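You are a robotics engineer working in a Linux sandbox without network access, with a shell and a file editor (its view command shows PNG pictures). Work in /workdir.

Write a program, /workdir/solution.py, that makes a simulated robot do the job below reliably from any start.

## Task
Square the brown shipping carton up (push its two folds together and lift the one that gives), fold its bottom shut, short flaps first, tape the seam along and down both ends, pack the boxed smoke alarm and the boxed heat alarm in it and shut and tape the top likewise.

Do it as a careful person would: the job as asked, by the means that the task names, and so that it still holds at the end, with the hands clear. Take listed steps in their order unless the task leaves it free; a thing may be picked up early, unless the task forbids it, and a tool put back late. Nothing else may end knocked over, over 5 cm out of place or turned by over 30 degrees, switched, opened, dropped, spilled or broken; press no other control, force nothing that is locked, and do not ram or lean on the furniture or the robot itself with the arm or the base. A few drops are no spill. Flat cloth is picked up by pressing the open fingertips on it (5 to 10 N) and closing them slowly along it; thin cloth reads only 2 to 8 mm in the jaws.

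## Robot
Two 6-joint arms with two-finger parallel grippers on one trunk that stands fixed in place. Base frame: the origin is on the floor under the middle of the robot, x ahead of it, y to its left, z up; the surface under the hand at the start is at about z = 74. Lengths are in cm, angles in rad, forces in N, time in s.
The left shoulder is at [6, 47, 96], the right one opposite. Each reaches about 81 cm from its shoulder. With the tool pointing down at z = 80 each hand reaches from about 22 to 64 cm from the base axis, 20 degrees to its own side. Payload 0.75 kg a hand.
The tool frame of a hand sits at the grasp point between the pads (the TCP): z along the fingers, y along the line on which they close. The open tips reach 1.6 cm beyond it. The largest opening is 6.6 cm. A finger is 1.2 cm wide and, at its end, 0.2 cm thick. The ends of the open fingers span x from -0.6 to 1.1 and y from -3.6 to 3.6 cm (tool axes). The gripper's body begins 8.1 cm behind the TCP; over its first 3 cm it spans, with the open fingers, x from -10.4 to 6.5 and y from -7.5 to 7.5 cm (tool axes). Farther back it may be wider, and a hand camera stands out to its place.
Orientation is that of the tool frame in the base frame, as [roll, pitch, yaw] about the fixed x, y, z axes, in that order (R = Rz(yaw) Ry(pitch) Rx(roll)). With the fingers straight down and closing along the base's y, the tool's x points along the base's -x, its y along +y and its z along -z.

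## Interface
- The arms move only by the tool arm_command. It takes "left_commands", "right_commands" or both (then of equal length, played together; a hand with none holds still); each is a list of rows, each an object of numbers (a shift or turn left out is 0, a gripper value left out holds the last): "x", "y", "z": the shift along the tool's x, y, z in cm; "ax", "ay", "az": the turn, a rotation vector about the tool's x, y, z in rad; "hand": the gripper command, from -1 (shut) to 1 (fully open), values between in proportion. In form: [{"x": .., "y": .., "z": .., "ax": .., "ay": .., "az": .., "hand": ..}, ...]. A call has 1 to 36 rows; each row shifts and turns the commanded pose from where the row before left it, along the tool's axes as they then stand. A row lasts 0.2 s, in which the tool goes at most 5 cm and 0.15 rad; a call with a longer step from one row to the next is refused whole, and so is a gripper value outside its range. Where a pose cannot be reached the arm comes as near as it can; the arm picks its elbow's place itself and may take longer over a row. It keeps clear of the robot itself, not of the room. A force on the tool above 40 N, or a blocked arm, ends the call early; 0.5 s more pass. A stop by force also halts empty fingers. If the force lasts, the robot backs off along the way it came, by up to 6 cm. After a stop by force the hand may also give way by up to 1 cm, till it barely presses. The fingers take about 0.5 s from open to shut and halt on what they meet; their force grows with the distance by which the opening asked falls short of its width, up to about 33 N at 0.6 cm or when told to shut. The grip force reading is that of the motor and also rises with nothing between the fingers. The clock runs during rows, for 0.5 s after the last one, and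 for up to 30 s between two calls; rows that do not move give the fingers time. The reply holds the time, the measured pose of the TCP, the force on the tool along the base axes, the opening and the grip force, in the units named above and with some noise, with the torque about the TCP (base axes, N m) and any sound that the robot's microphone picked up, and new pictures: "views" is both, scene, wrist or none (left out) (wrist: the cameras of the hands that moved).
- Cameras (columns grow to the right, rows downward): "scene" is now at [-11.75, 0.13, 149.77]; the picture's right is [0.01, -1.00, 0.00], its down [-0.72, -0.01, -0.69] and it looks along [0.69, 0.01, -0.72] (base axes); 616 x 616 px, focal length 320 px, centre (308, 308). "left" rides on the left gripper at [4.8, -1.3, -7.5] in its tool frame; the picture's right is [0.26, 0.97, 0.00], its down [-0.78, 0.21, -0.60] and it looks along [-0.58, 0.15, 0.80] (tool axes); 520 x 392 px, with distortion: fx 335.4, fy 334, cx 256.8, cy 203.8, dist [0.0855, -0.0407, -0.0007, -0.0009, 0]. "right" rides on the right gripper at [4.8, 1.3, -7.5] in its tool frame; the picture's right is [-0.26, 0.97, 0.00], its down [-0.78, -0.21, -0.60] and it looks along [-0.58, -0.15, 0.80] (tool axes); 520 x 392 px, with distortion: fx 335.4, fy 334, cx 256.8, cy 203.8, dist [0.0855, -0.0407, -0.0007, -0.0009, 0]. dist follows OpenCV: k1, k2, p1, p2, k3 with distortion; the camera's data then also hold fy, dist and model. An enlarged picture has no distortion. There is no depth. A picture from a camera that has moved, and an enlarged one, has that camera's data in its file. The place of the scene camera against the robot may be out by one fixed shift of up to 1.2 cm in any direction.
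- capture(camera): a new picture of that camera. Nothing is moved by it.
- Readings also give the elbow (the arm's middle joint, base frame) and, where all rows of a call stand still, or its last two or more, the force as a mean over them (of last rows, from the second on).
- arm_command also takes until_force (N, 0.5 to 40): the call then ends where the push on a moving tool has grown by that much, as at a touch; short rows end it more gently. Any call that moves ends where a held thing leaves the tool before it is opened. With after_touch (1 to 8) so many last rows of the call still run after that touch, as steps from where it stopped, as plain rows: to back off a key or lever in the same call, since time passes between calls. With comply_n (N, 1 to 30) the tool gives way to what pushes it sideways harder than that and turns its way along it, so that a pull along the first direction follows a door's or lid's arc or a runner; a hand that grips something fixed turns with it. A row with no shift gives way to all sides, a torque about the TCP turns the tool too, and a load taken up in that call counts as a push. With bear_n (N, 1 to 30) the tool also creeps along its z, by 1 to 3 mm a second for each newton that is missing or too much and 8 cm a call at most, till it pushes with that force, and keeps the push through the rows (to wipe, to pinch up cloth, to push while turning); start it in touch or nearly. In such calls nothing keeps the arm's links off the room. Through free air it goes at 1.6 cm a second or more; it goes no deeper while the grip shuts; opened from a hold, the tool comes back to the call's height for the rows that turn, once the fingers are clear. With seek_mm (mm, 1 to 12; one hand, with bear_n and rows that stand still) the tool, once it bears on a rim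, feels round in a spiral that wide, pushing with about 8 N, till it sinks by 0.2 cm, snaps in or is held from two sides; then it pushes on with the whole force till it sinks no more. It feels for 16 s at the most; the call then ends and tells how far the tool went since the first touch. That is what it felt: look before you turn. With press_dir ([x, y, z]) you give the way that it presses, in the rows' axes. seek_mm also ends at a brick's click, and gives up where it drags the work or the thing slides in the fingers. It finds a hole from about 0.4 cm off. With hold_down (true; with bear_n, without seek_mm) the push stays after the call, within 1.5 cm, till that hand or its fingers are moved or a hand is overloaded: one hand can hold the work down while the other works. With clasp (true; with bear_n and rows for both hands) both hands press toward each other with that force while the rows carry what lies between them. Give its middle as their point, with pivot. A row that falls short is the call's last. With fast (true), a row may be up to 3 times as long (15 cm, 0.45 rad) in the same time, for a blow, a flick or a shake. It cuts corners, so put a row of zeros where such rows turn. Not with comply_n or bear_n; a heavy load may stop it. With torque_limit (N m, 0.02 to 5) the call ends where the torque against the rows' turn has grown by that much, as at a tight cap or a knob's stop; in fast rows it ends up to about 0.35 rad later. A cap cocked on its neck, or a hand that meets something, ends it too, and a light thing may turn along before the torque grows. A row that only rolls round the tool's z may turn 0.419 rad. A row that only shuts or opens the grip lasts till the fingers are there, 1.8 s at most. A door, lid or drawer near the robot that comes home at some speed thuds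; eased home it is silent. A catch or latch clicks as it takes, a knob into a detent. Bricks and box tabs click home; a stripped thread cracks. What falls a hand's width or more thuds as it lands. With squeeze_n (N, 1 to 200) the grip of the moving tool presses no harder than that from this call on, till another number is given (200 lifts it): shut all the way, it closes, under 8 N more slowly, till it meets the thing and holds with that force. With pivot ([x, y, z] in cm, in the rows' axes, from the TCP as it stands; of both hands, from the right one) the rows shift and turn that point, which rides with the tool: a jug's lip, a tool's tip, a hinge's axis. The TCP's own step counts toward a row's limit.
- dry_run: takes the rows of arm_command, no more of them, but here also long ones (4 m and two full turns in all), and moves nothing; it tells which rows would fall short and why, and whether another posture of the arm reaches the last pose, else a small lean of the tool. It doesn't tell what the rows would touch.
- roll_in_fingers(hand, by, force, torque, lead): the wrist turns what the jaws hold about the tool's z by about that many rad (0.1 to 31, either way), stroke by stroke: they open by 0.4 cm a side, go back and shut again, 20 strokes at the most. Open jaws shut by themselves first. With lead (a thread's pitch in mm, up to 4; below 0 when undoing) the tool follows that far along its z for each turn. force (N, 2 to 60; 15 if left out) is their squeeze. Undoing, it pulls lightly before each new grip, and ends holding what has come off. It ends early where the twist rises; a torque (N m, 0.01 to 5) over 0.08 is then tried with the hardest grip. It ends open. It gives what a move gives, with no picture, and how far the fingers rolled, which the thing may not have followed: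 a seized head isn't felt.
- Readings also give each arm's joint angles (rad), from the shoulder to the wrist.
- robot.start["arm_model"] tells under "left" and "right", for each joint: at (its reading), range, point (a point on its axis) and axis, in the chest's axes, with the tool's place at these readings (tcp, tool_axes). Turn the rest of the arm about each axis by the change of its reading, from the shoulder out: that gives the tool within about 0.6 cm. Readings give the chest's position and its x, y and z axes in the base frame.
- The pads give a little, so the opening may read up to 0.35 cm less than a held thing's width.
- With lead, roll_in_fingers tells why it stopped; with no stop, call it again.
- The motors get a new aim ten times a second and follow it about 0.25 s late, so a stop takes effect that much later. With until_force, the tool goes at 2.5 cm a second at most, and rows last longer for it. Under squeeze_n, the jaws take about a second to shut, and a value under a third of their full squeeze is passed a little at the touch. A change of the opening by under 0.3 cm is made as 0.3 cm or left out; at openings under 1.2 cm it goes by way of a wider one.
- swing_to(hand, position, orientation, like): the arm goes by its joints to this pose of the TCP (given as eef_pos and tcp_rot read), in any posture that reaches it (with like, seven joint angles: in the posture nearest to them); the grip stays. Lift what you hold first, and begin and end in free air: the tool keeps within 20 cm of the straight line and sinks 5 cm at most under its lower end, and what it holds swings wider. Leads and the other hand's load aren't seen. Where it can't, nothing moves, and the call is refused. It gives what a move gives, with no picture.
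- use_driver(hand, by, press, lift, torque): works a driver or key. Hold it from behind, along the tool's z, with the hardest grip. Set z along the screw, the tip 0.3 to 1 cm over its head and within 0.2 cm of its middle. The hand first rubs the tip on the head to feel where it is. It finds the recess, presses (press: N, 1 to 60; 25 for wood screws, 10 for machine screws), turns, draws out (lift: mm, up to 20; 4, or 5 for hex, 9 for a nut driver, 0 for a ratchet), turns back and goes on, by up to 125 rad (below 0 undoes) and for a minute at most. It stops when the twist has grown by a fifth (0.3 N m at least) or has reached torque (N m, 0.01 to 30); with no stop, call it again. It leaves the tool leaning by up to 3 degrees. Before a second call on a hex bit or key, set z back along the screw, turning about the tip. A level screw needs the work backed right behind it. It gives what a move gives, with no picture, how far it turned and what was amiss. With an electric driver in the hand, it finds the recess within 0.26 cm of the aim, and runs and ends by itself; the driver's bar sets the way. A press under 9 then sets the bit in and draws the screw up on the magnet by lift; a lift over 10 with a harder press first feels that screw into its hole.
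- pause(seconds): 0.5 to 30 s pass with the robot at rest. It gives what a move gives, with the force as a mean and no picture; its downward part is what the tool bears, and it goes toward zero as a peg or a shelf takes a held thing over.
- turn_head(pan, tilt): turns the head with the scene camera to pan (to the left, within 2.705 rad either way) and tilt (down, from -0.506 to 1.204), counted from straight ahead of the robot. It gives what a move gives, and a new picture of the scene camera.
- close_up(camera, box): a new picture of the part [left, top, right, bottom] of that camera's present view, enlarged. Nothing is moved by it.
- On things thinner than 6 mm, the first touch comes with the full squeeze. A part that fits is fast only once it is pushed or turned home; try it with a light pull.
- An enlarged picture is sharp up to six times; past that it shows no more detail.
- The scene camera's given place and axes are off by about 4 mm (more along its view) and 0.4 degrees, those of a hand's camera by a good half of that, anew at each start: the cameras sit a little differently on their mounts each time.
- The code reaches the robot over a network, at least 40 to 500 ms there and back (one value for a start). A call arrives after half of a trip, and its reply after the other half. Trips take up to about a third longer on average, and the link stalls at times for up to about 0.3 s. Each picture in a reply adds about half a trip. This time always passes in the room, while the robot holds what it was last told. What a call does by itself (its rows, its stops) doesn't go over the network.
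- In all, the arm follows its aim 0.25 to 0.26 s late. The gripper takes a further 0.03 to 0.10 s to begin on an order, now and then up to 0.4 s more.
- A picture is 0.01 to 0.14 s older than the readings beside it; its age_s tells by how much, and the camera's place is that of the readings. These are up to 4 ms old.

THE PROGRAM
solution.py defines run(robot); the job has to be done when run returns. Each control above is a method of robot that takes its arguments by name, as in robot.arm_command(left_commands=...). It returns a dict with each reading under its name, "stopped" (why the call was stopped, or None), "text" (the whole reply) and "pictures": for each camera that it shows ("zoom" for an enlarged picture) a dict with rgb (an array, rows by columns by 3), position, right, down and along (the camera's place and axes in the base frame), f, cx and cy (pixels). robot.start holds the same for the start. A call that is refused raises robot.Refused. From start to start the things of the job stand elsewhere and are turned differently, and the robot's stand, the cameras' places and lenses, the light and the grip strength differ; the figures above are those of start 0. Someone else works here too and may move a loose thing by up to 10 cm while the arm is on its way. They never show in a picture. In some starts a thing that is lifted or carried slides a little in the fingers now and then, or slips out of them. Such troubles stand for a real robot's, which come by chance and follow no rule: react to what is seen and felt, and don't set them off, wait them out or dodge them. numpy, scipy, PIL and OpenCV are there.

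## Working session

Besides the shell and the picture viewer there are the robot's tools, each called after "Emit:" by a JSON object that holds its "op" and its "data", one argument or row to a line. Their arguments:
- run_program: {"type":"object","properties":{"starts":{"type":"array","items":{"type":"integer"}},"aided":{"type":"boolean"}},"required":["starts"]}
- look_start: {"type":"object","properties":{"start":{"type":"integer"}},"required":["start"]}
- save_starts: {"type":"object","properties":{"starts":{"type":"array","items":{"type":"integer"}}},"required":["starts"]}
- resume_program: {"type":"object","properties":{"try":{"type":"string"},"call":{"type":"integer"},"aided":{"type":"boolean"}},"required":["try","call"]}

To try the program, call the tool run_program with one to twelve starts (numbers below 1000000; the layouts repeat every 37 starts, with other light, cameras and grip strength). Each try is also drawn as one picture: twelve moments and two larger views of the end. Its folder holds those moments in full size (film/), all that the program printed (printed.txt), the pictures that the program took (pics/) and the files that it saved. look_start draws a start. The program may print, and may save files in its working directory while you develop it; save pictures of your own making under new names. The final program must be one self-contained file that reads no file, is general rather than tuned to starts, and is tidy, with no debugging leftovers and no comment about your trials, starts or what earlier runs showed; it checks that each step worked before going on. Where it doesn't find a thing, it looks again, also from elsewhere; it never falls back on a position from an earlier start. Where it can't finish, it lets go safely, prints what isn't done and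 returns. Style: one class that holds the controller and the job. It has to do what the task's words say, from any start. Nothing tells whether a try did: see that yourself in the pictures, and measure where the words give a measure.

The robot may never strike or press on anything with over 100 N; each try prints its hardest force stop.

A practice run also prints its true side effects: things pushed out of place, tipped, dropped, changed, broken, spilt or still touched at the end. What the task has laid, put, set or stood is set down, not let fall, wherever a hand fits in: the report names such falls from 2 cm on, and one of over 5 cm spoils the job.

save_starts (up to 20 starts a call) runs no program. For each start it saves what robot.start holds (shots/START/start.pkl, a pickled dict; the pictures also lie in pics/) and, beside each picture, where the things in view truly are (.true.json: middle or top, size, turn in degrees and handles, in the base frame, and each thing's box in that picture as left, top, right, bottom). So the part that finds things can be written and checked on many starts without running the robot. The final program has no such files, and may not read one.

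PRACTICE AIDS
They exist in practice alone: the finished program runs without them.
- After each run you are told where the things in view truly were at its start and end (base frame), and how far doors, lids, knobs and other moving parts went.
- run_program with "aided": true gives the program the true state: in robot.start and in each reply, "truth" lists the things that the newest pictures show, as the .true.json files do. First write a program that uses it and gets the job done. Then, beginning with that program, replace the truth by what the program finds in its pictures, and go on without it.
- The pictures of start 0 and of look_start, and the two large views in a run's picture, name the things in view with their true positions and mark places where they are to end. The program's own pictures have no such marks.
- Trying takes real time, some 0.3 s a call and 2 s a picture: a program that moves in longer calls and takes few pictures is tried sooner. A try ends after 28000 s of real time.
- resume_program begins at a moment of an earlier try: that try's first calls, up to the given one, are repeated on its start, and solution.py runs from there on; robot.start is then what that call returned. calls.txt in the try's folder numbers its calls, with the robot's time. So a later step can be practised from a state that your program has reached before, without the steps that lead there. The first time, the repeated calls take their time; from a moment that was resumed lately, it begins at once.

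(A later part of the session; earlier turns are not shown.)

```bash
cd /workdir && sed -n 268,495p src/e_job.py
```

```text
                            fold.rot @ vec(0, push, -press))

    def bend_square(self, fold, angle):
        """Swings the walls well past upright, so that they spring back to it.

        Up to upright the left hand keeps the carton from sliding, then the right one by pressing on it.
        """
        def swung(angles):
            return [self.astride(fold, a, push=np.interp(a, [angle, angle + 15, 50, 90], [0, 7, 7, 4])) for a in angles]

        self.travel(right=self.astride(fold, angle, back=9))
        self.move(1.0, right=self.astride(fold, angle))
        self.move(1.5, right=swung(np.linspace(angle, 60, 8)[1:]))
        self.note("bend 60", self.miss("right"), fold.local(self.tool_point("left", UPPER_CORNER)))
        self.move(left=self.at_fold("left", fold, 0, 0.9, (0, 0, -5), 49))
        self.move(1.0, right=swung(range(65, 86, 5)))
        self.note("bend 85", self.miss("right"), fold.local(self.tool_point("left", UPPER_CORNER)))
        fold = Place(fold.at(0, fold.local(self.tool_point("left", UPPER_CORNER))[1], 0), fold.yaw)
        self.move(0.7, right=[self.astride(fold, 90, push=4)] + [self.astride(fold, 92, jaw, push=4) for jaw in (3.4, 4.2, 5)])
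        self.note("bend open", self.miss("right"), fold.local(self.tool_point("left", UPPER_CORNER)))
        self.move(right=self.astride(fold, 92, 5, push=4, press=14))
        self.note("bend pressed", self.miss("right"), fold.local(self.tool_point("left", UPPER_CORNER)))
        self.move(left=[self.at_fold("left", fold, *point, lean=49) for point in ((-0.3, 1), (-4, 3), (-9, 25))])
        self.go_home("left")
        self.note("bend alone", self.miss("right"))
        self.move(1.5, right=[self.astride(fold, a, 5, press=np.interp(a, [95, 120], [14, 4])) for a in range(97, 138, 5)])
        self.note("bent", self.miss("right"))
        self.reply = self.robot.pause(seconds=3)
        self.move(1.5, right=[self.astride(fold, a, 5, press=2) for a in range(132, 86, -5)])
        self.lift(8, "right")
        self.go_home("right")

    def square_up(self):
        tube, angle = self.lay_out()
        if angle < 75:
            fold = self.flank(tube)
            if angle < AJAR:
                self.break_open(fold, next(self.rises))
            self.lift(12, "right")
            tube, angle = self.find_tube((tube, angle + 8))
            if angle < AJAR:
                raise Trouble("the carton did not open")
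            self.bend_square(Place(tube.at(0, FLAT / 2, 0), tube.yaw), max(angle, 10))
            tube, angle = self.find_tube((tube, 88))
        if abs(angle - 90) > 15:
            raise Trouble("the carton did not stay square")

    # ------------------------------------------------------------------------ turning the carton

    def tumble(self, start, first, end):
        """Clasps the end walls at `start` and stands the carton at the work place with that end up.

        On the way the hands, and with them the carton, pitch about the seam's line from the angle `first`.
        """
        def clasping(stage, gap=0.0, push=0.0):
            place, pitch = stage
            return {hand: Aim.touching(place.at(0, side * (END + gap), 0), place.rot @ ry(pitch) @ leaning(hand, 75, 180),
                                       UPPER_CORNER, jaw, place.rot @ vec(0, -side * push, 0.04 * push))
                    for hand, side in SIDE.items()}

        height, last, jaw = CLASPS[end]
        aloft = WORK.level(TABLE + 19.5 if first != last else height + 3)
        way = [(start, first), (start.raised(3), first)]
        way += [(aloft, pitch) for pitch in np.linspace(first, last, 1 + abs(last - first) // 5)]
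        self.clasp("carton", clasping, way + [(WORK.level(height + rise), last) for rise in (1, -0.3)], 12)
        self.carton = WORK

    def stand_up(self):
        """Stands the lying tube on end, its bottom flaps up."""
        tube, angle = self.find_tube()
        self.tumble(Place(tube.at(0, WIDTH / 2 * (1 - cos(angle)), FLANK), tube.yaw), -90, "bottom")

    def turn_over(self):
        self.slide(WORK, "bottom")
        self.tumble(self.carton.raised(-8.7), 90, "top")

    def centre(self, end):
        """Sees to it that the open carton stands at the work place."""
        height, pitch, _ = CLASPS[end]
        for _ in range(3):
            self.find_carton(end, is_open=True)
            if self.carton.distance(WORK) < 3 and abs(self.carton.yaw) < 9:
                return
            self.tumble(self.carton.level(height), pitch, end)
        raise Trouble("the carton could not be put in place")

    @staticmethod
    def at_corners(place, gap=0.0, push=0.0):
        """Each hand's open fingertips either side of one of two opposite corners."""
        twist, aims = 24, {}
        for hand, side in SIDE.items():
            middle = side * vec(FLANK + gap - OPEN / 2 * cos(twist), END + gap - OPEN / 2 * sin(twist), 0)
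            aims[hand] = Aim.touching(place.at(*middle) - 2.2 * UP, place.rot @ rz(-twist) @ leaning(hand, 26),
                                      UPPER_CORNER, OPEN, -push * place.rot @ unit(middle * vec(0.5, 1, 0)))
        return aims

    def slide(self, goal, end):
        """Slides and turns the carton on the table."""
        goal = goal.level(HINGES[end])
        for leeway in (1, 1, 1.3, 1.6, 2, 2):
            self.find_carton(end)
            start = self.carton
            if start.distance(goal) < 1.5 * leeway and abs(start.yaw - goal.yaw) < 4.5 * leeway:
                return
            self.travel(**self.at_corners(start.raised(4), 2))
            self.move(2.0, **self.at_corners(start, 1.5))
            self.confirm("carton")
            shares = np.linspace(0, 1, 2 + int(abs(goal.yaw - start.yaw) / 5))
            self.move(1.0, **self.at_corners(start))
            self.move_both([self.at_corners(start.toward(goal, share), 0, 3) for share in shares], 1.2)
            self.note("slide moved", *[goal.local(self.tool_point(hand, UPPER_CORNER)) for hand in SIDE])
            self.move_both([self.at_corners(goal), self.at_corners(goal, 1.5)], 1.0)
            self.carton = goal
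            self.move(**self.at_corners(self.carton.raised(4), 2))
            self.go_home(*SIDE)
        raise Trouble("the carton could not be turned on the table")

    # ------------------------------------------------------------------------ folding

    @staticmethod
    def on_flap(hinge, angle, radius, off=0.0):
        """Distance from the carton's middle and height of a point on a flap's outer face."""
        off += BOARD / 2
        return hinge - radius * sin(angle) + off * cos(angle), radius * cos(angle) + off * sin(angle)

    def fold_short_flaps(self, limit):
        """Creases both and leaves the open right jaws on them, a finger on each; gives their way out."""
        carton, lane, hinge = self.carton, 4.5, LENGTH / 2 + BOARD / 2

        def right(angle, radius, tip, lean, push=0.0, off=0.0):
            along, height = self.on_flap(hinge, angle, radius, off)
            return Aim.touching(carton.at(lane, -along, height), carton.rot @ rx(lean) @ DOWN, tip, OPEN,
                                carton.rot @ vec(0, push * cos(angle), -push * sin(angle)))

        def by_tip(angle, push=0.0, off=0.0):
            return right(angle, 6.5, vec(0, -3.4, 1.6), np.interp(angle, [0, 100], [42, 20]), push, off + 0.1)

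        def by_rim(angle, push=0.0):
            return right(angle, FLAP, vec(0, -4.55, -1.0), np.interp(angle, [50, 95], [40, 22]), push)

        def pair(angle, off=0.0):
            push = 0 if off else np.interp(angle, [0, 15], [0, 3])
            left = self.on_flap(hinge, angle, np.interp(angle, [0, 90], [6.3, 4.8]), off + 0.7 * cos(angle) ** 2)
            return {"left": Aim.touching(carton.at(lane, *left), carton.rot @ leaning("left", 45), vec(0.4, 0, 1.6), 0,
                                         carton.rot @ vec(0, -push * cos(angle), -push * sin(angle))),
                    "right": by_tip(angle, push, off)}

        self.travel(**{hand: aim.shifted(8 * UP) for hand, aim in pair(0, 4).items()})
        self.move(**pair(0, 4))
        self.settle(*SIDE)
        self.confirm("carton")
        self.move_both([pair(angle) for angle in np.linspace(0, 95, 16)], 1.5)
        self.note("short")
        self.move(1.5, right=[by_tip(angle) for angle in (80, 65, 50)] + [by_tip(50, off=3), by_rim(50).shifted(2 * UP)])
        self.settle("right")
        self.note("released")
        self.move(1.0, right=[by_rim(angle, np.interp(angle, [50, 90, 97], [0, 2.5, 5])) for angle in np.linspace(50, limit, 7)])
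        self.move(left=[Aim.touching(carton.at(*point), carton.rot @ leaning("left", 45), TIP)
                        for point in ((lane, 11, 4), (lane, 16, 12))])
        self.note("wedge", carton.local(self.tool_point("right", vec(0, 3.4, 1.6))))
        return [by_rim(limit).shifted(carton.rot @ vec(0, *shift)) for shift in ((0, 1.5), (0, 4), (-5, 13))]

    def on_long_flap(self, hand, angle, radius, along, off):
        """A point on the near flap for the left hand, or on the far one for the right, toward the hand's end."""
        across, height = self.on_flap(FLANK - BOARD / 2, angle, radius, off)
        return self.carton.at(-SIDE[hand] * across, SIDE[hand] * along, BOARD + height)

    def pinching(self, hand, grasp, angle, jaw=0.0, back=0.0):
        """A grasp of a long flap is given by how far along the seam it is, and by the hand's lean and roll."""
        along, lean, roll = grasp
        rot = self.carton.rot @ leaning(hand, lean, roll, SIDE[hand] * angle)
        return Aim(self.on_long_flap(hand, angle, 7.3, along, -BOARD / 2) - back * rot[:, 2], rot, jaw)

    def crease(self, grasp, angles, *hands):
        """Takes long flaps between the pads at the first angle and bends them through the others."""
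        def at(*args):
            return {hand: self.pinching(hand, grasp, *args) for hand in hands}

        self.travel(**{hand: aim.shifted(5 * UP) for hand, aim in at(angles[0], 6, 7).items()})
        self.move(**at(angles[0], 6, 5))
        self.settle(*hands)
        if len(hands) == 2:
            self.confirm("carton")
        self.move(1.5, **at(angles[0], 6))
        self.play({hand: [aim] * 3 for hand, aim in at(angles[0]).items()})
        self.note("pinched", [self.opening(hand) for hand in hands])
        if not all(0.12 < self.opening(hand) < 0.6 for hand in hands):
            raise Trouble("a long flap was missed")
        self.move_both([at(angle) for angle in angles], 1.2)

    def spread_long_flaps(self):
        """Bends them outward, so that they stand in the way of neither a box nor the short flaps."""
        grasp = 7, 30, 0
        self.centre("top")
        self.crease(grasp, (0, -7, -15, -22, -15, -9), *SIDE)
        self.play({hand: [self.pinching(hand, grasp, -9, 3)] * 3 for hand in SIDE})
        self.move(2.0, **{hand: self.pinching(hand, grasp, -9, 3, 6) for hand in SIDE})
        self.go_home(*SIDE)
        self.note("spread")

    def fold_long_flap(self, hand, withdrawal=None):
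        """Folds the hand's flap and leaves the hand on it.

        A flap that is merely pushed takes the light carton along. So it is bent between the pads,
        and then pressed down by the outer finger while the inner one stands before its rim.
        """
        carton, side = self.carton, SIDE[hand]
        grasp = 10.3, 64, 90 - 90 * side

        def pressing(angle, forward_lean, jaw, push):
            rot = carton.rot @ leaning(hand, *grasp[1:], side * forward_lean)
            return Aim.touching(self.on_long_flap(hand, angle, 6.1, 9.1, 0), rot,
                                TIP + side * vec(0.6, -jaw / 2, 0), jaw, -push * UP)

        self.crease(grasp, range(-5, 61, 5), hand)
        self.note("long creased")
        self.move(1.0, **{hand: [pressing(61, 56, 1.3, 2), pressing(63, 40, 2.4, 3), pressing(66, 20, 3.8, 4),
                                 pressing(74, 0, 4.4, 4)]})
        self.note("long", carton.local(self.tool_point(hand, TIP)))
        if withdrawal:
            self.move(1.5, right=withdrawal)
        self.move(0.7, **{hand: [pressing(82, -6, 4.4, 6), pressing(90, -10, 4.4, 8)]})
        self.move(0.4, **{hand: [pressing(90, -10, jaw, 8) for jaw in (3.4, 2.4, 1.3)]})
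        self.note("long shut", carton.local(self.tool_point(hand, TIP)))
        if self.miss(hand)[2] > 1.2:
            raise Trouble("a long flap did not go down")

    def fold_shut(self, end):
```

```bash
cd /workdir && cat src/c_motion.py src/d_see.py
```

```text
class CartonPacker:
    """The controller of both arms, and the job."""

    def __init__(self, robot):
        self.robot = robot
        self.reply = robot.start
        self.aim, self.commanded, self.loaded, self.heading, self.trim = {}, {}, {}, {}, {}
        self.jaw = {hand: None for hand in SIDE}
        self.correction = np.zeros(6)  # of the scene camera: a shift and a turn
        self.offset = {hand: np.zeros(6) for hand in SIDE}  # of the joints, from what they read
        self.table_tint = np.zeros(3)
        self.overview = None
        self.gripping, self.put_back = None, None  # the hand that has a box or the gun, and how to be rid of it
        self.seen = {}  # the shape and place of each thing when it was last found
        self.carton = None
        self.unpacked = list(BOXES)
        self.astray = set()  # the things that were reached for and not set down
        self.bands = dict.fromkeys(BOXES, BAND)  # none shows at the top of a box that stands on a side
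        self.gun_home, self.gun_grasp = None, GUN_GRASP
        self.rises = cycle((0.78, 0.68, 0.86, 0.6))  # heights at which to try the right fold
        self.heard = []
        self.taped = set()  # the ends that have had a whole strip
        for hand in SIDE:
            self.restart_from(hand, self.reading(hand))

    # ------------------------------------------------------------------------ motion

    def reading(self, hand):
        rot = Rotation.from_euler("xyz", self.reply[hand + "_tcp_rot"]).as_matrix()
        return Aim(np.array(self.reply[hand + "_eef_pos"], float), rot)

    def measured(self, hand):
        return offset_pose(hand, self.reading(hand), self.offset[hand])

    def tool_point(self, hand, tip):
        pose = self.measured(hand)
        return pose.pos + pose.rot @ tip

    def miss(self, hand):
        """How far the hand reads off its aim."""
        return self.measured(hand).pos - self.aim[hand].pos

    def opening(self, hand):
        return self.reply[hand + "_gripper_width"]

    def restart_from(self, hand, pose):
        self.commanded[hand], self.aim[hand] = pose, offset_pose(hand, pose, self.offset[hand])
        self.loaded[hand] = inverse(hand, pose.pos, pose.rot) + self.offset[hand]
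        self.heading[hand], self.trim[hand] = np.zeros(6), np.zeros(6)

    def command_for(self, hand, aim):
        """The pose to command so that the soft, sticky joints come to rest at the aim."""
        q = inverse(hand, aim.pos, aim.rot)
        pos, rot, jacobian = forward(hand, q)
        if np.linalg.norm(pos - aim.pos) > 1.5:
            raise Trouble(f"the {hand} hand cannot reach {aim.pos.round()}")
        lever = jacobian.T @ np.r_[UP, np.cross(-0.1 * rot[:, 2], UP)]
        loaded = q + (jacobian.T @ aim.wrench + SAG * lever) / STIFFNESS
        self.heading[hand] = np.clip(self.heading[hand] + (loaded - self.loaded[hand]) / 0.002, -1, 1)
        self.loaded[hand] = loaded
        friction = FRICTION + SHOULDER_FRICTION * abs(lever[1]) * np.eye(6)[1]
        q = loaded + friction * self.heading[hand] + self.trim[hand] - self.offset[hand]
        low = JOINT_LOW + vec(0, 0, 0.22, 0, -0.1, 0)
        return Aim(*forward(hand, np.clip(q, low + 0.01, JOINT_HIGH - 0.01))[:2], aim.jaw)

    def play(self, steps):
        """Runs one row per aim; `steps` has a list of equal length for each moving hand."""
        hands = list(steps)
        poses, sources = [[self.commanded[hand] for hand in hands]], []
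        for index, aims in enumerate(zip(*steps.values())):
            before, after = poses[-1], [self.command_for(hand, aim) for hand, aim in zip(hands, aims)]
            parts = max(a.steps_to(b, 4.9, 0.145) for a, b in zip(before, after))
            poses += [[a.toward(b, (i + 1) / parts) for a, b in zip(before, after)] for i in range(parts)]
            sources += [index] * parts
        for first in range(0, len(sources), 36):
            chunk = poses[first:first + 37]
            self.reply = self.robot.arm_command(**{
                hand + "_commands": [self.row(hand, a[i], b[i]) for a, b in zip(chunk, chunk[1:])]
                for i, hand in enumerate(hands)})
            self.heard += re.findall("rip|snap", "".join(re.findall("heard:.*", self.reply["text"])))
            if self.reply["stopped"] or "out of reach" in self.reply["text"]:
                row = re.search(r"row (\d+)", self.reply["stopped"] or "")
                done = sources[min(first + int(row.group(1)), len(sources) - 1)] if row else 0
                rest = {hand: aims[done:] for hand, aims in steps.items()}
                return self.after_stop(rest)
            self.commanded.update(zip(hands, chunk[-1]))
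        self.aim.update({hand: aims[-1] for hand, aims in steps.items()})

    def after_stop(self, rest):
        """Goes on if the jaws merely lost touch with something that they were pushing."""
        reason, aims = self.reply["stopped"], dict(self.aim)
        for hand in SIDE if reason else rest:
            self.restart_from(hand, self.reading(hand))
            self.jaw[hand] = None
        if not reason or "left the tool" not in reason:
            raise Trouble(reason or "a pose was out of reach")
        if self.gripping and f"({self.gripping} hand)" in reason:
            self.gripping = None
            raise Trouble("a thing slipped out of the fingers")
        count = len(next(iter(rest.values())))
        self.play({hand: rest.get(hand, [aims[hand]] * count) for hand in SIDE})

    def row(self, hand, before, after):
        values = np.r_[(after.pos - before.pos) @ before.rot, rotvec(before.rot.T @ after.rot)]
        row = dict(zip(("x", "y", "z", "ax", "ay", "az"), values.tolist()))
        if after.jaw is not None and after.jaw != self.jaw[hand]:
            self.jaw[hand] = after.jaw
            row["hand"] = 2 * after.jaw / OPEN - 1
        return row

    def move(self, speed=3.0, **ways):
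        """Takes hands in straight lines, side by side, through an aim or a list of aims each."""
        ways = {hand: [self.aim[hand]] + (way if isinstance(way, list) else [way]) for hand, way in ways.items()}
        steps = {hand: [] for hand in ways}
        for leg in range(1, min(map(len, ways.values()))):
            count = max(way[leg - 1].steps_to(way[leg], speed, 0.04 + 0.03 * speed) for way in ways.values())
            for hand, way in ways.items():
                steps[hand] += [way[leg - 1].toward(way[leg], (i + 1) / count) for i in range(count)]
        self.play(steps)

    def move_both(self, pairs, speed=3.0):
        self.move(speed, **{hand: [pair[hand] for pair in pairs] for hand in pairs[0]})

    def travel(self, **goals):
        """Takes hands by their joints to far poses, never lower than the line from start to goal."""
        ends = {hand: [inverse(hand, aim.pos, aim.rot) for aim in (self.aim[hand], goal)]
                for hand, goal in goals.items()}
        count = 2 + int(max((np.abs(b - a) * vec(15, 13, 11, 8, 8, 7.5)).max() for a, b in ends.values()))
        outline, shares, steps = hand_outline(OPEN), np.linspace(0, 1, count + 1), {}
        for hand, (start, end) in ends.items():
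            poses = [forward(hand, start + share * (end - start))[:2] for share in shares]
            lows = np.array([pos[2] + (outline @ rot[2]).min() for pos, rot in poses])
            lifts = np.maximum(lows[0] + shares * (lows[-1] - lows[0]) - lows, 0)
            steps[hand] = [self.aim[hand].toward(goals[hand], share)._replace(pos=pos + lift * UP, rot=rot)
                           for share, (pos, rot), lift in zip(shares, poses, lifts)][1:]
        self.play(steps)

    def settle(self, *hands, limit=1.7):
        """Trims the commands until hands in free air read what they are aimed at."""
        self.check_arrival(*hands, limit=limit)
        for _ in range(3):
            off = [hand for hand in hands if np.linalg.norm(self.miss(hand)) > 0.15]
            if not off:
                return
            for hand in off:
                aim, pose = self.aim[hand], self.measured(hand)
                error = inverse(hand, aim.pos, aim.rot) - inverse(hand, pose.pos, pose.rot)
                self.trim[hand] = np.clip(self.trim[hand] + 0.8 * error, -0.04, 0.04)
                self.heading[hand] = np.where(np.abs(error) > 0.0015, np.sign(error), self.heading[hand])
            self.play({hand: [self.aim[hand]] for hand in off})

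    def check_arrival(self, *hands, limit=1.7):
        for hand in hands:
            self.note("q arrival", np.linalg.norm(self.miss(hand)), self.miss(hand))
            if np.linalg.norm(self.miss(hand)) > limit:
                raise Trouble(f"the {hand} hand ran into something")

    def felt(self, hand):
        """The force on the hand beyond the one it is aimed to exert, judged by how its joints are bent."""
        aim, pose = self.aim[hand], self.measured(hand)
        q = inverse(hand, pose.pos, pose.rot)
        bent = q - inverse(hand, aim.pos, aim.rot)
        return np.linalg.lstsq(forward(hand, q)[2][:3].T / STIFFNESS[:, None], bent, rcond=None)[0]

    def touch_down(self, *hands):
        """Lowers hands until both their motors and their lag tell of a touch, and aims them at where they rest."""
        def rests(hand):
            force = self.reply[hand + "_force"][2]
            return force > friction.setdefault(hand, force) + 2.5 and (self.felt(hand)[2] > 5 or self.miss(hand)[2] > 0.45)

        free, friction = hands, {}
        for _ in range(18):
            self.move(0.11, **{hand: self.aim[hand].shifted(-0.2 * UP) for hand in free})
            self.note("q down", *[np.r_[self.tool_point(hand, TIP)[2], self.miss(hand)[2], self.felt(hand)[2], self.reply[hand + "_force"][2]] for hand in hands])
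            free = [hand for hand in free if not rests(hand)]
            if not free:
                self.aim.update({hand: self.aim[hand].shifted(self.miss(hand)[2] * UP) for hand in hands})
                return
        raise Trouble("a hand found nothing to rest on")

    def grip(self, hand, width, put_back):
        self.play({hand: [self.aim[hand]._replace(jaw=0)] * 3})
        if abs(self.opening(hand) - width) > 0.6:
            raise Trouble(f"the {hand} hand missed what it was to take")
        self.gripping, self.put_back = hand, put_back

    def release(self, hand, jaw=OPEN):
        self.gripping = None
        self.play({hand: [self.aim[hand]._replace(jaw=jaw)] * 3})

    def lift(self, height, *hands):
        """Takes the push off and then raises hands straight up from where they are."""
        relaxed = {hand: self.aim[hand].slack()._replace(pos=self.measured(hand).pos) for hand in hands}
        self.move(2.0, **{hand: [aim, aim.shifted(height * UP)] for hand, aim in relaxed.items()})

    def drag(self, name, start, goal, contacts, hover):
        """Slides a thing under open fingertips; `contacts` has each hand's point and axes in the thing's frame."""
        def pressing(place, heights, press=0.0):
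            aims = {}
            for (hand, (spot, rot)), height in zip(contacts.items(), np.broadcast_to(heights, len(contacts))):
                pull = 0.4 * unit(goal.at(*spot) - start.at(*spot) + 0.01)
                aims[hand] = Aim.touching(place.at(*spot) + height * UP, place.rot @ rot, LOWER_CORNER, OPEN,
                                          press * (pull - UP))
            return aims

        self.travel(**pressing(start, 14))
        self.move(**pressing(start, hover))
        self.settle(*contacts)
        self.confirm(name)
        self.move(0.5, **pressing(start, 0.6))
        self.touch_down(*contacts)
        levels = [min(self.aim[hand].pos[2] - aim.pos[2], 0.1) for hand, aim in pressing(start, 0).items()]
        self.move_both([pressing(start.toward(goal, share), levels, 9) for share in np.linspace(0, 1, 5)], 1.2)
        self.lift(16, *contacts)
        self.go_home(*contacts)

    def clasp(self, name, clasping, way, squeeze):
        """Carries a thing between both hands; `clasping` gives their aims for a stage of the way, a gap and a push."""
        def raised(stage, gap, height):
            return {hand: aim.shifted(height * UP) for hand, aim in clasping(stage, gap).items()}

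        first, last = way[0], way[-1]
        self.travel(**raised(first, 5, 16))
        self.move(**raised(first, 4.5, 10))
        self.confirm(name)
        self.move(2.0, **clasping(first, 3))
        self.settle(*SIDE)
        self.confirm(name)
        self.move_both([clasping(first)] + [clasping(stage, 0, squeeze) for stage in way], 1.2)
        self.note("clasped")
        self.move_both([clasping(last), clasping(last, 3)], 1.0)
        self.move(**raised(last, 6, 16))
        self.go_home(*SIDE)

    def swing(self, hand, pose):
        """Takes a hand in free air to a pose by the robot's own means, after which its command is known exactly."""
        joints = np.insert(inverse(hand, pose.pos, pose.rot) * JOINT_SIGN[hand], 2, 0)
        self.reply = self.robot.swing_to(hand=hand, position=pose.pos.tolist(), like=joints.tolist(),
                                         orientation=Rotation.from_matrix(pose.rot).as_euler("xyz").tolist())
        self.restart_from(hand, pose)

    def go_home(self, *hands):
        for hand in hands:
            self.trim[hand] = np.zeros(6)
        self.travel(**{hand: HOME[hand] for hand in hands})

    def rise(self, hand, pose, level):
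        """Takes a hand up from a pose to that level, or as far as its arm reaches."""
        way = [pose.shifted(height * UP) for height in np.arange(0, max(level - pose.pos[2], 5), 2)]
        with suppress(Trouble):
            self.move(2.5, **{hand: way[:1] + list(takewhile(lambda aim: joint_margin(hand, [aim]) > -0.05, way))})

    def retreat(self, hand):
        """Lets go of whatever a hand touches and takes it out of the way."""
        self.trim[hand] = np.zeros(6)
        eased = self.measured(hand).shifted(0.3 * UP)
        opened = eased._replace(jaw=min(self.opening(hand) + 2.5, OPEN))
        backed = opened.shifted(-3 * opened.rot[:, 2])
        for aims in ([eased, eased, opened, opened], [backed]):
            with suppress(Trouble):
                self.move(2.0, **{hand: aims})
        self.rise(hand, backed, 110)
        try:
            self.go_home(hand)
        except Trouble:
            self.swing(hand, HOME[hand])

    def clear_hands(self):
        """Puts back what is held and takes both hands out of the way."""
        holder = self.gripping
        if holder and self.opening(holder) > 1:
            self.rise(holder, self.measured(holder), 118)
            self.retreat(OTHER[holder])
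            with suppress(Trouble):
                self.put_back()
        self.gripping = None
        for hand in SIDE:
            if np.linalg.norm(self.measured(hand).pos - HOME[hand].pos) > 3:
                self.retreat(hand)

    def persist(self, action, *args, tries=4):
        """Does something that begins by looking, and begins it again if it goes wrong."""
        for _ in range(tries - 1):
            try:
                return action(*args)
            except Trouble as trouble:
                self.note("retry", action.__name__, trouble, loud=True)
                self.clear_hands()
        return action(*args)

    # ------------------------------------------------------------------------ looking

    def look(self, centre=None, size=0):
        """The scene, or so many centimetres all round a point of it."""
        if centre is None or self.overview is None:
            picture = self.robot.capture(camera="scene")["pictures"]["scene"]
            self.overview = View(picture, self.correction, self.table_tint)
        if centre is None:
            return self.overview
        limit = vec(*self.overview.tint.shape[1::-1])
        half = min(size * self.overview.scale(centre), limit.min() / 2)
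        middle = np.clip(self.overview.pixels(centre), half, limit - half)
        box = np.r_[middle - half, middle + half].astype(int).tolist()
        return View(self.robot.close_up(camera="scene", box=box)["pictures"]["zoom"], self.correction, self.table_tint)

    def look_at(self, shape, place, *form):
        points = np.vstack(sum(shape(UP, *form).values(), []))
        low, high = points.min(axis=0), points.max(axis=0)
        return self.look(place.at(*(low + high) / 2), np.linalg.norm(high - low) / 2 + 7)

    def look_from(self, hand):
        """What the camera of a hand at rest shows."""
        picture = self.robot.close_up(camera=hand, box=HAND_VIEW)["pictures"]["zoom"]
        read, pose = self.reading(hand), self.measured(hand)
        rot = pose.rot @ read.rot.T
        placed = {axis: rot @ picture[axis] for axis in ("right", "down", "along")}
        placed["position"] = pose.pos + rot @ (picture["position"] - read.pos)
        return View({**picture, **placed}, np.zeros(6), self.table_tint)

    def face(self, pan=0.0, tilt=1.1):
        self.reply = self.robot.turn_head(pan=pan, tilt=tilt)
        self.overview = View(self.reply["pictures"]["scene"], self.correction, self.table_tint)

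    def edge_on(self, hand, point, lean, forward_lean):
        """Shut fingertips at that point, turned so that the scene camera sees their sharp outline."""
        along = leaning(hand, lean, 0, forward_lean)[:, 2]
        closing = unit(np.cross(along, point - self.overview.position))
        return Aim.touching(point, np.column_stack([np.cross(closing, along), closing, along]), TIP, 0)

    def sight_fingertips(self):
        """Shows the fingertips to the scene camera in many postures; gives the clear sightings."""
        sightings = []
        for x, spread, z, *leans in POSTURES:
            middle = vec(x, -8, z)
            self.travel(**{hand: self.edge_on(hand, middle + vec(0, side * spread, 0), *leans)
                           for hand, side in SIDE.items()})
            view = self.look(middle, spread + 8)
            for hand in SIDE:
                pixel, match = view.fingertips(self.reading(hand))
                self.note("tip", hand, self.tool_point(hand, TIP), (pixel - view.pixels(self.tool_point(hand, TIP))) / view.scale(middle), match)
                if match > 0.75:
                    sightings.append((hand, self.reading(hand), view, pixel))
        self.go_home(*SIDE)
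        return sightings

    def calibrate(self):
        """Learns the table's colour, how the camera sits and how far the joints stand from what they read."""
        self.face()
        tint = self.overview.sample(self.overview.tint, cuboid(range(28, 54), range(-70, 10), [TABLE]))
        tint = tint[tint[:, 2] > 0.6 * np.percentile(tint[:, 2], 60)]
        self.table_tint = np.median(tint[tint[:, 1] < np.percentile(tint[:, 1], 20) + 0.03], axis=0)

        def misses(values):
            self.correction = values[:6] * CAMERA_PLAY
            self.offset = dict(zip(SIDE, values[6:].reshape(2, 6) * JOINT_PLAY))
            for hand, reading, view, pixel in sightings:
                view.correct(self.correction)
                pose = offset_pose(hand, reading, self.offset[hand])
                tip = pose.pos + pose.rot @ SEEN_TIP
                yield (view.pixels(tip) - pixel) / view.scale(tip)

        def errors(values):
            spreads = np.ravel(list(misses(values))) / 0.12
            return np.r_[spreads / (1 + spreads ** 2 / 4) ** 0.25, values]

        sightings = []
        for _ in range(3):
            self.offset = {hand: np.zeros(6) for hand in SIDE}
            sightings += self.sight_fingertips()
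            for limit in (1.0, 0.5, 0.5):
                values = least_squares(errors, np.zeros(18)).x
                sightings = [seen for seen, miss in zip(sightings, list(misses(values))) if np.hypot(*miss) < limit]
            self.note("calibrated", len(sightings), self.correction * np.repeat([1, 57.3], 3), *[57.3 * o for o in self.offset.values()], np.std(list(misses(values))))
            if all(sum(seen[0] == hand for seen in sightings) >= 7 for hand in SIDE):
                self.overview = None
                return
        raise Trouble("the fingertips were not seen clearly")

    def find(self, name, shape, spots, yaws, forms=((),), guess=None):
        """Looks for a thing where it is expected, then all over, then with the head turned; gives place and form."""
        for gaze in ((), (), (0.35, 0.95), (-0.45, 0.95)):
            if gaze:
                self.face(*gaze)
            guess = guess or self.look().search(shape, spots, yaws, forms)
            *found, share = self.look_at(shape, *guess).fit(shape, *guess) if guess else [0]
            if gaze:
                self.face()
            self.note("seen", name, *found[:1], share, *found[1:])
            if share > 0.3 and found[0].distance(guess[0]) < 5:
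                self.seen[name] = (lambda eye: shape(eye, *found[1:])), found[0]
                return found
            guess = None
        raise Trouble(f"the {name} was not found")

    def confirm(self, name):
        """Checks that a thing is where it was found, as far as the hands next to it let that be seen."""
        shape, place = self.seen[name]
        view = self.look_at(shape, place)
        best = view.fit(shape, place)[0]
        (area, share), (best_area, _) = view.cover(shape, place), view.cover(shape, best)
        self.note("still", place, best, area, best_area, share)
        leeway = 1.2 if name == "carton" else 0.5
        if share < 0.05 or best_area > min(1.1 * area + 1.5, area + 18) and best.distance(place) > leeway:
            raise Trouble(f"the {name} has been moved")

    def find_box(self, name):
        return self.find(name, box_shape(BOXES[name], self.bands[name]), BOX_SPOTS, range(0, 180, 30))[0]

    def find_fallen(self, name):
        """The place of a box or the gun if it looks more as if it had fallen over than as it should."""
        def best(shape):
            guess = self.look().search(shape, spots, range(0, 360, 30), [()])
            return self.look_at(shape, *guess).fit(shape, *guess) if guess else (None, 0)

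        if name not in self.astray:
            return None
        if name in BOXES:
            fallen, usual, spots = fallen_box_shape(BOXES[name]), box_shape(BOXES[name], self.bands[name]), BOX_SPOTS
        else:
            fallen, usual, spots = flipped_gun_shape, gun_shape, GUN_SPOTS
        place, share = best(fallen)
        self.note("fallen", name, place, share, best(usual)[1], loud=True)
        if share < max(best(usual)[1], 0.2):
            return None
        self.seen[name] = fallen, place
        return place

    def find_gun(self):
        return self.find("tape gun", gun_shape, GUN_SPOTS, range(-180, 180, 20))[0]

    def find_tube(self, guess=None):
        """The place of the lying carton, and the angle of its short walls."""
        spots = cuboid(range(24, 60, 4), range(-44, 24, 4), [TABLE])
        tube, angle = self.find("carton", tube_shape, spots, range(-45, 46, 15), [[2], [25], [55], [88]], guess)
        return tube, np.clip(angle, 0, 135)

    def find_carton(self, end, is_open=False):
        """Notes where the carton stands with that end up; gives how far its upper long flaps are bent in."""
        spots = cuboid(range(22, 60, 3), range(-36, 20, 3), [HINGES[end]])
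        shape, bend = partial(carton_shape, hinges=HINGES[end]), 0 if is_open else 62
        place = self.carton.level(HINGES[end])
        self.carton, bend = self.find("carton", shape, spots, place.yaw + np.arange(-45, 46, 15), [[bend]], (place, bend))
        return bend
```

```bash
cd /workdir && sed -n 1,200p runs/123_start55/log.txt | cut -c1-230 | awk '$1>=76 && $1<=146' | head -60; sed -n 118,142p runs/123_start55/calls.txt | cut -c1-200
```

```text
76 seen heat alarm (7.1 -2.5 83.3|93) 0.52  ERR -0.02 -0.24 -0.7
78 seen tape gun (46.4 -48.5 74.0|5) 0.90  ERR -0.98 0.27 -0.0
80 seen carton (43.7 -14.3 74.0|1) 0.95 -0.91  ERR -0.28 -0.30 0.7 |  wall - B - -0 - 0 T - - - -
82 q arrival 0.35 [-0.07 -0.04 -0.34]  
82 q arrival 0.12 [-0.02  0.03 -0.11]  
86 still (43.7 -14.3 74.0|1) (43.8 -14.4 74.0|0) 488.04 489.09 0.75  
88 q down [75.7  -0.3  -0.84  3.3 ] [75.99 -0.01  3.21  4.3 ]  
89 q down [75.72 -0.09 -1.46  4.1 ] [75.8  -0.    3.56  4.4 ]  
90 q down [75.68  0.08 -0.77  4.2 ] [75.6  -0.01  4.06  4.  ]  
91 q down [75.55  0.14  0.45  7.2 ] [75.55  0.15  5.65  7.2 ]  
92 q down [75.52  0.31  1.11  7.3 ] [75.55  0.15  5.11  7.5 ]  
93 q down [75.55  0.55  1.81  6.3 ] [75.55  0.15  5.03  5.9 ]  
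98 seen carton (38.4 -11.2 74.0|0) 0.94 -1.86  ERR -0.26 -0.32 1.1 |  wall - B - 0 - 0 T - - - -
100 q arrival 0.43 [-0.16  0.24 -0.31]  
100 q arrival 0.29 [-0.15 -0.1  -0.22]  
104 still (38.4 -11.2 74.0|0) (38.4 -11.2 74.0|0) 665.98 666.12 0.95  
105 q down [74.6  -0.22 -2.69  3.3 ] [74.91  0.08  2.04  4.  ]  
106 q down [74.49 -0.13  0.01  3.5 ] [74.74  0.11  2.17  4.7 ]  
107 q down [74.34 -0.08 -2.03  3.  ] [74.53  0.1   3.06  4.8 ]  
108 q down [74.27  0.04  1.31  7.5 ] [74.37  0.14  4.02  4.5 ]  
109 q down [74.26  0.24  5.37 12.2 ] [74.22  0.19  4.9   4.3 ]  
110 q down [74.25  0.23  5.13 10.8 ] [74.19  0.36  9.27 12.1 ]  
111 q approach 0.16  
112 q approach 0.07  
114 q pushed 0.52 -0.08 0.55 0.90  
116 swung [  0.49 -32.76  14.65]  
119 seen carton (38.2 -9.7 74.0|1) 0.94 7.21  ERR -0.24 -0.25 1.4 |  [38.4  2.7 76. ] [ 38.5 -17.7  77.4] wall 10 B 0 -0 0 0 T 0 - 0 0
122 bend 60 [ 0.85 -0.2   1.23] [ 1.21 -0.05  0.53]  
124 bend 85 [0.46 0.36 1.22] [0.85 0.6  0.89]  
125 bend open [0.42 1.21 2.83] [ 0.82 -0.    0.89]  
126 bend pressed [0.36 1.35 2.71] [0.83 0.   0.89]  
128 bend alone [0.35 1.32 2.71]  
129 bent [0.21 0.13 1.8 ]  
134 seen carton (122.1 -7.9 74.0|-164) 0.00 23.45  ERR 87.74 37.91 -175.4 |  [ 31.1 -30.3  84.6] [ 29.7 -33.9 100.8] wall 74 B -0 - 0 0 T 0 - 1 0
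136 seen carton (43.4 -55.2 74.0|15) 0.96 74.97  
137 retry square_up the carton did not stay square  |  [ 31.3 -30.7  84.4] [ 29.8 -34.  100.7] wall 74 B -0 -0 0 0 T 0 -0 1 0
138 seen tape gun 0  
139 seen tape gun 0  
142 seen tape gun 0  
145 seen tape gun 0  
146 retry square_up the tape gun was not found  |  [ 31.7 -32.2  83.8] [ 30.3 -34.5 100.3] wall 75 B -0 -0 0 0 T 0 -0 1 0
118 185.5 s arm_command
119 185.8 s close_up
120 189.1 s arm_command
121 191.8 s arm_command
122 195.4 s arm_command
123 196.7 s arm_command
124 199.5 s arm_command
125 201.7 s arm_command
126 203.3 s arm_command
127 206.5 s arm_command
128 209.6 s arm_command
129 212.4 s arm_command
130 216.1 s pause
131 219.1 s arm_command
132 221.2 s arm_command
133 224.0 s arm_command
134 224.3 s close_up
135 224.7 s capture
136 225.3 s close_up
137 225.8 s close_up
138 226.2 s capture
139 226.6 s capture
140 228.2 s turn_head
141 228.6 s capture
142 230.2 s turn_head
```

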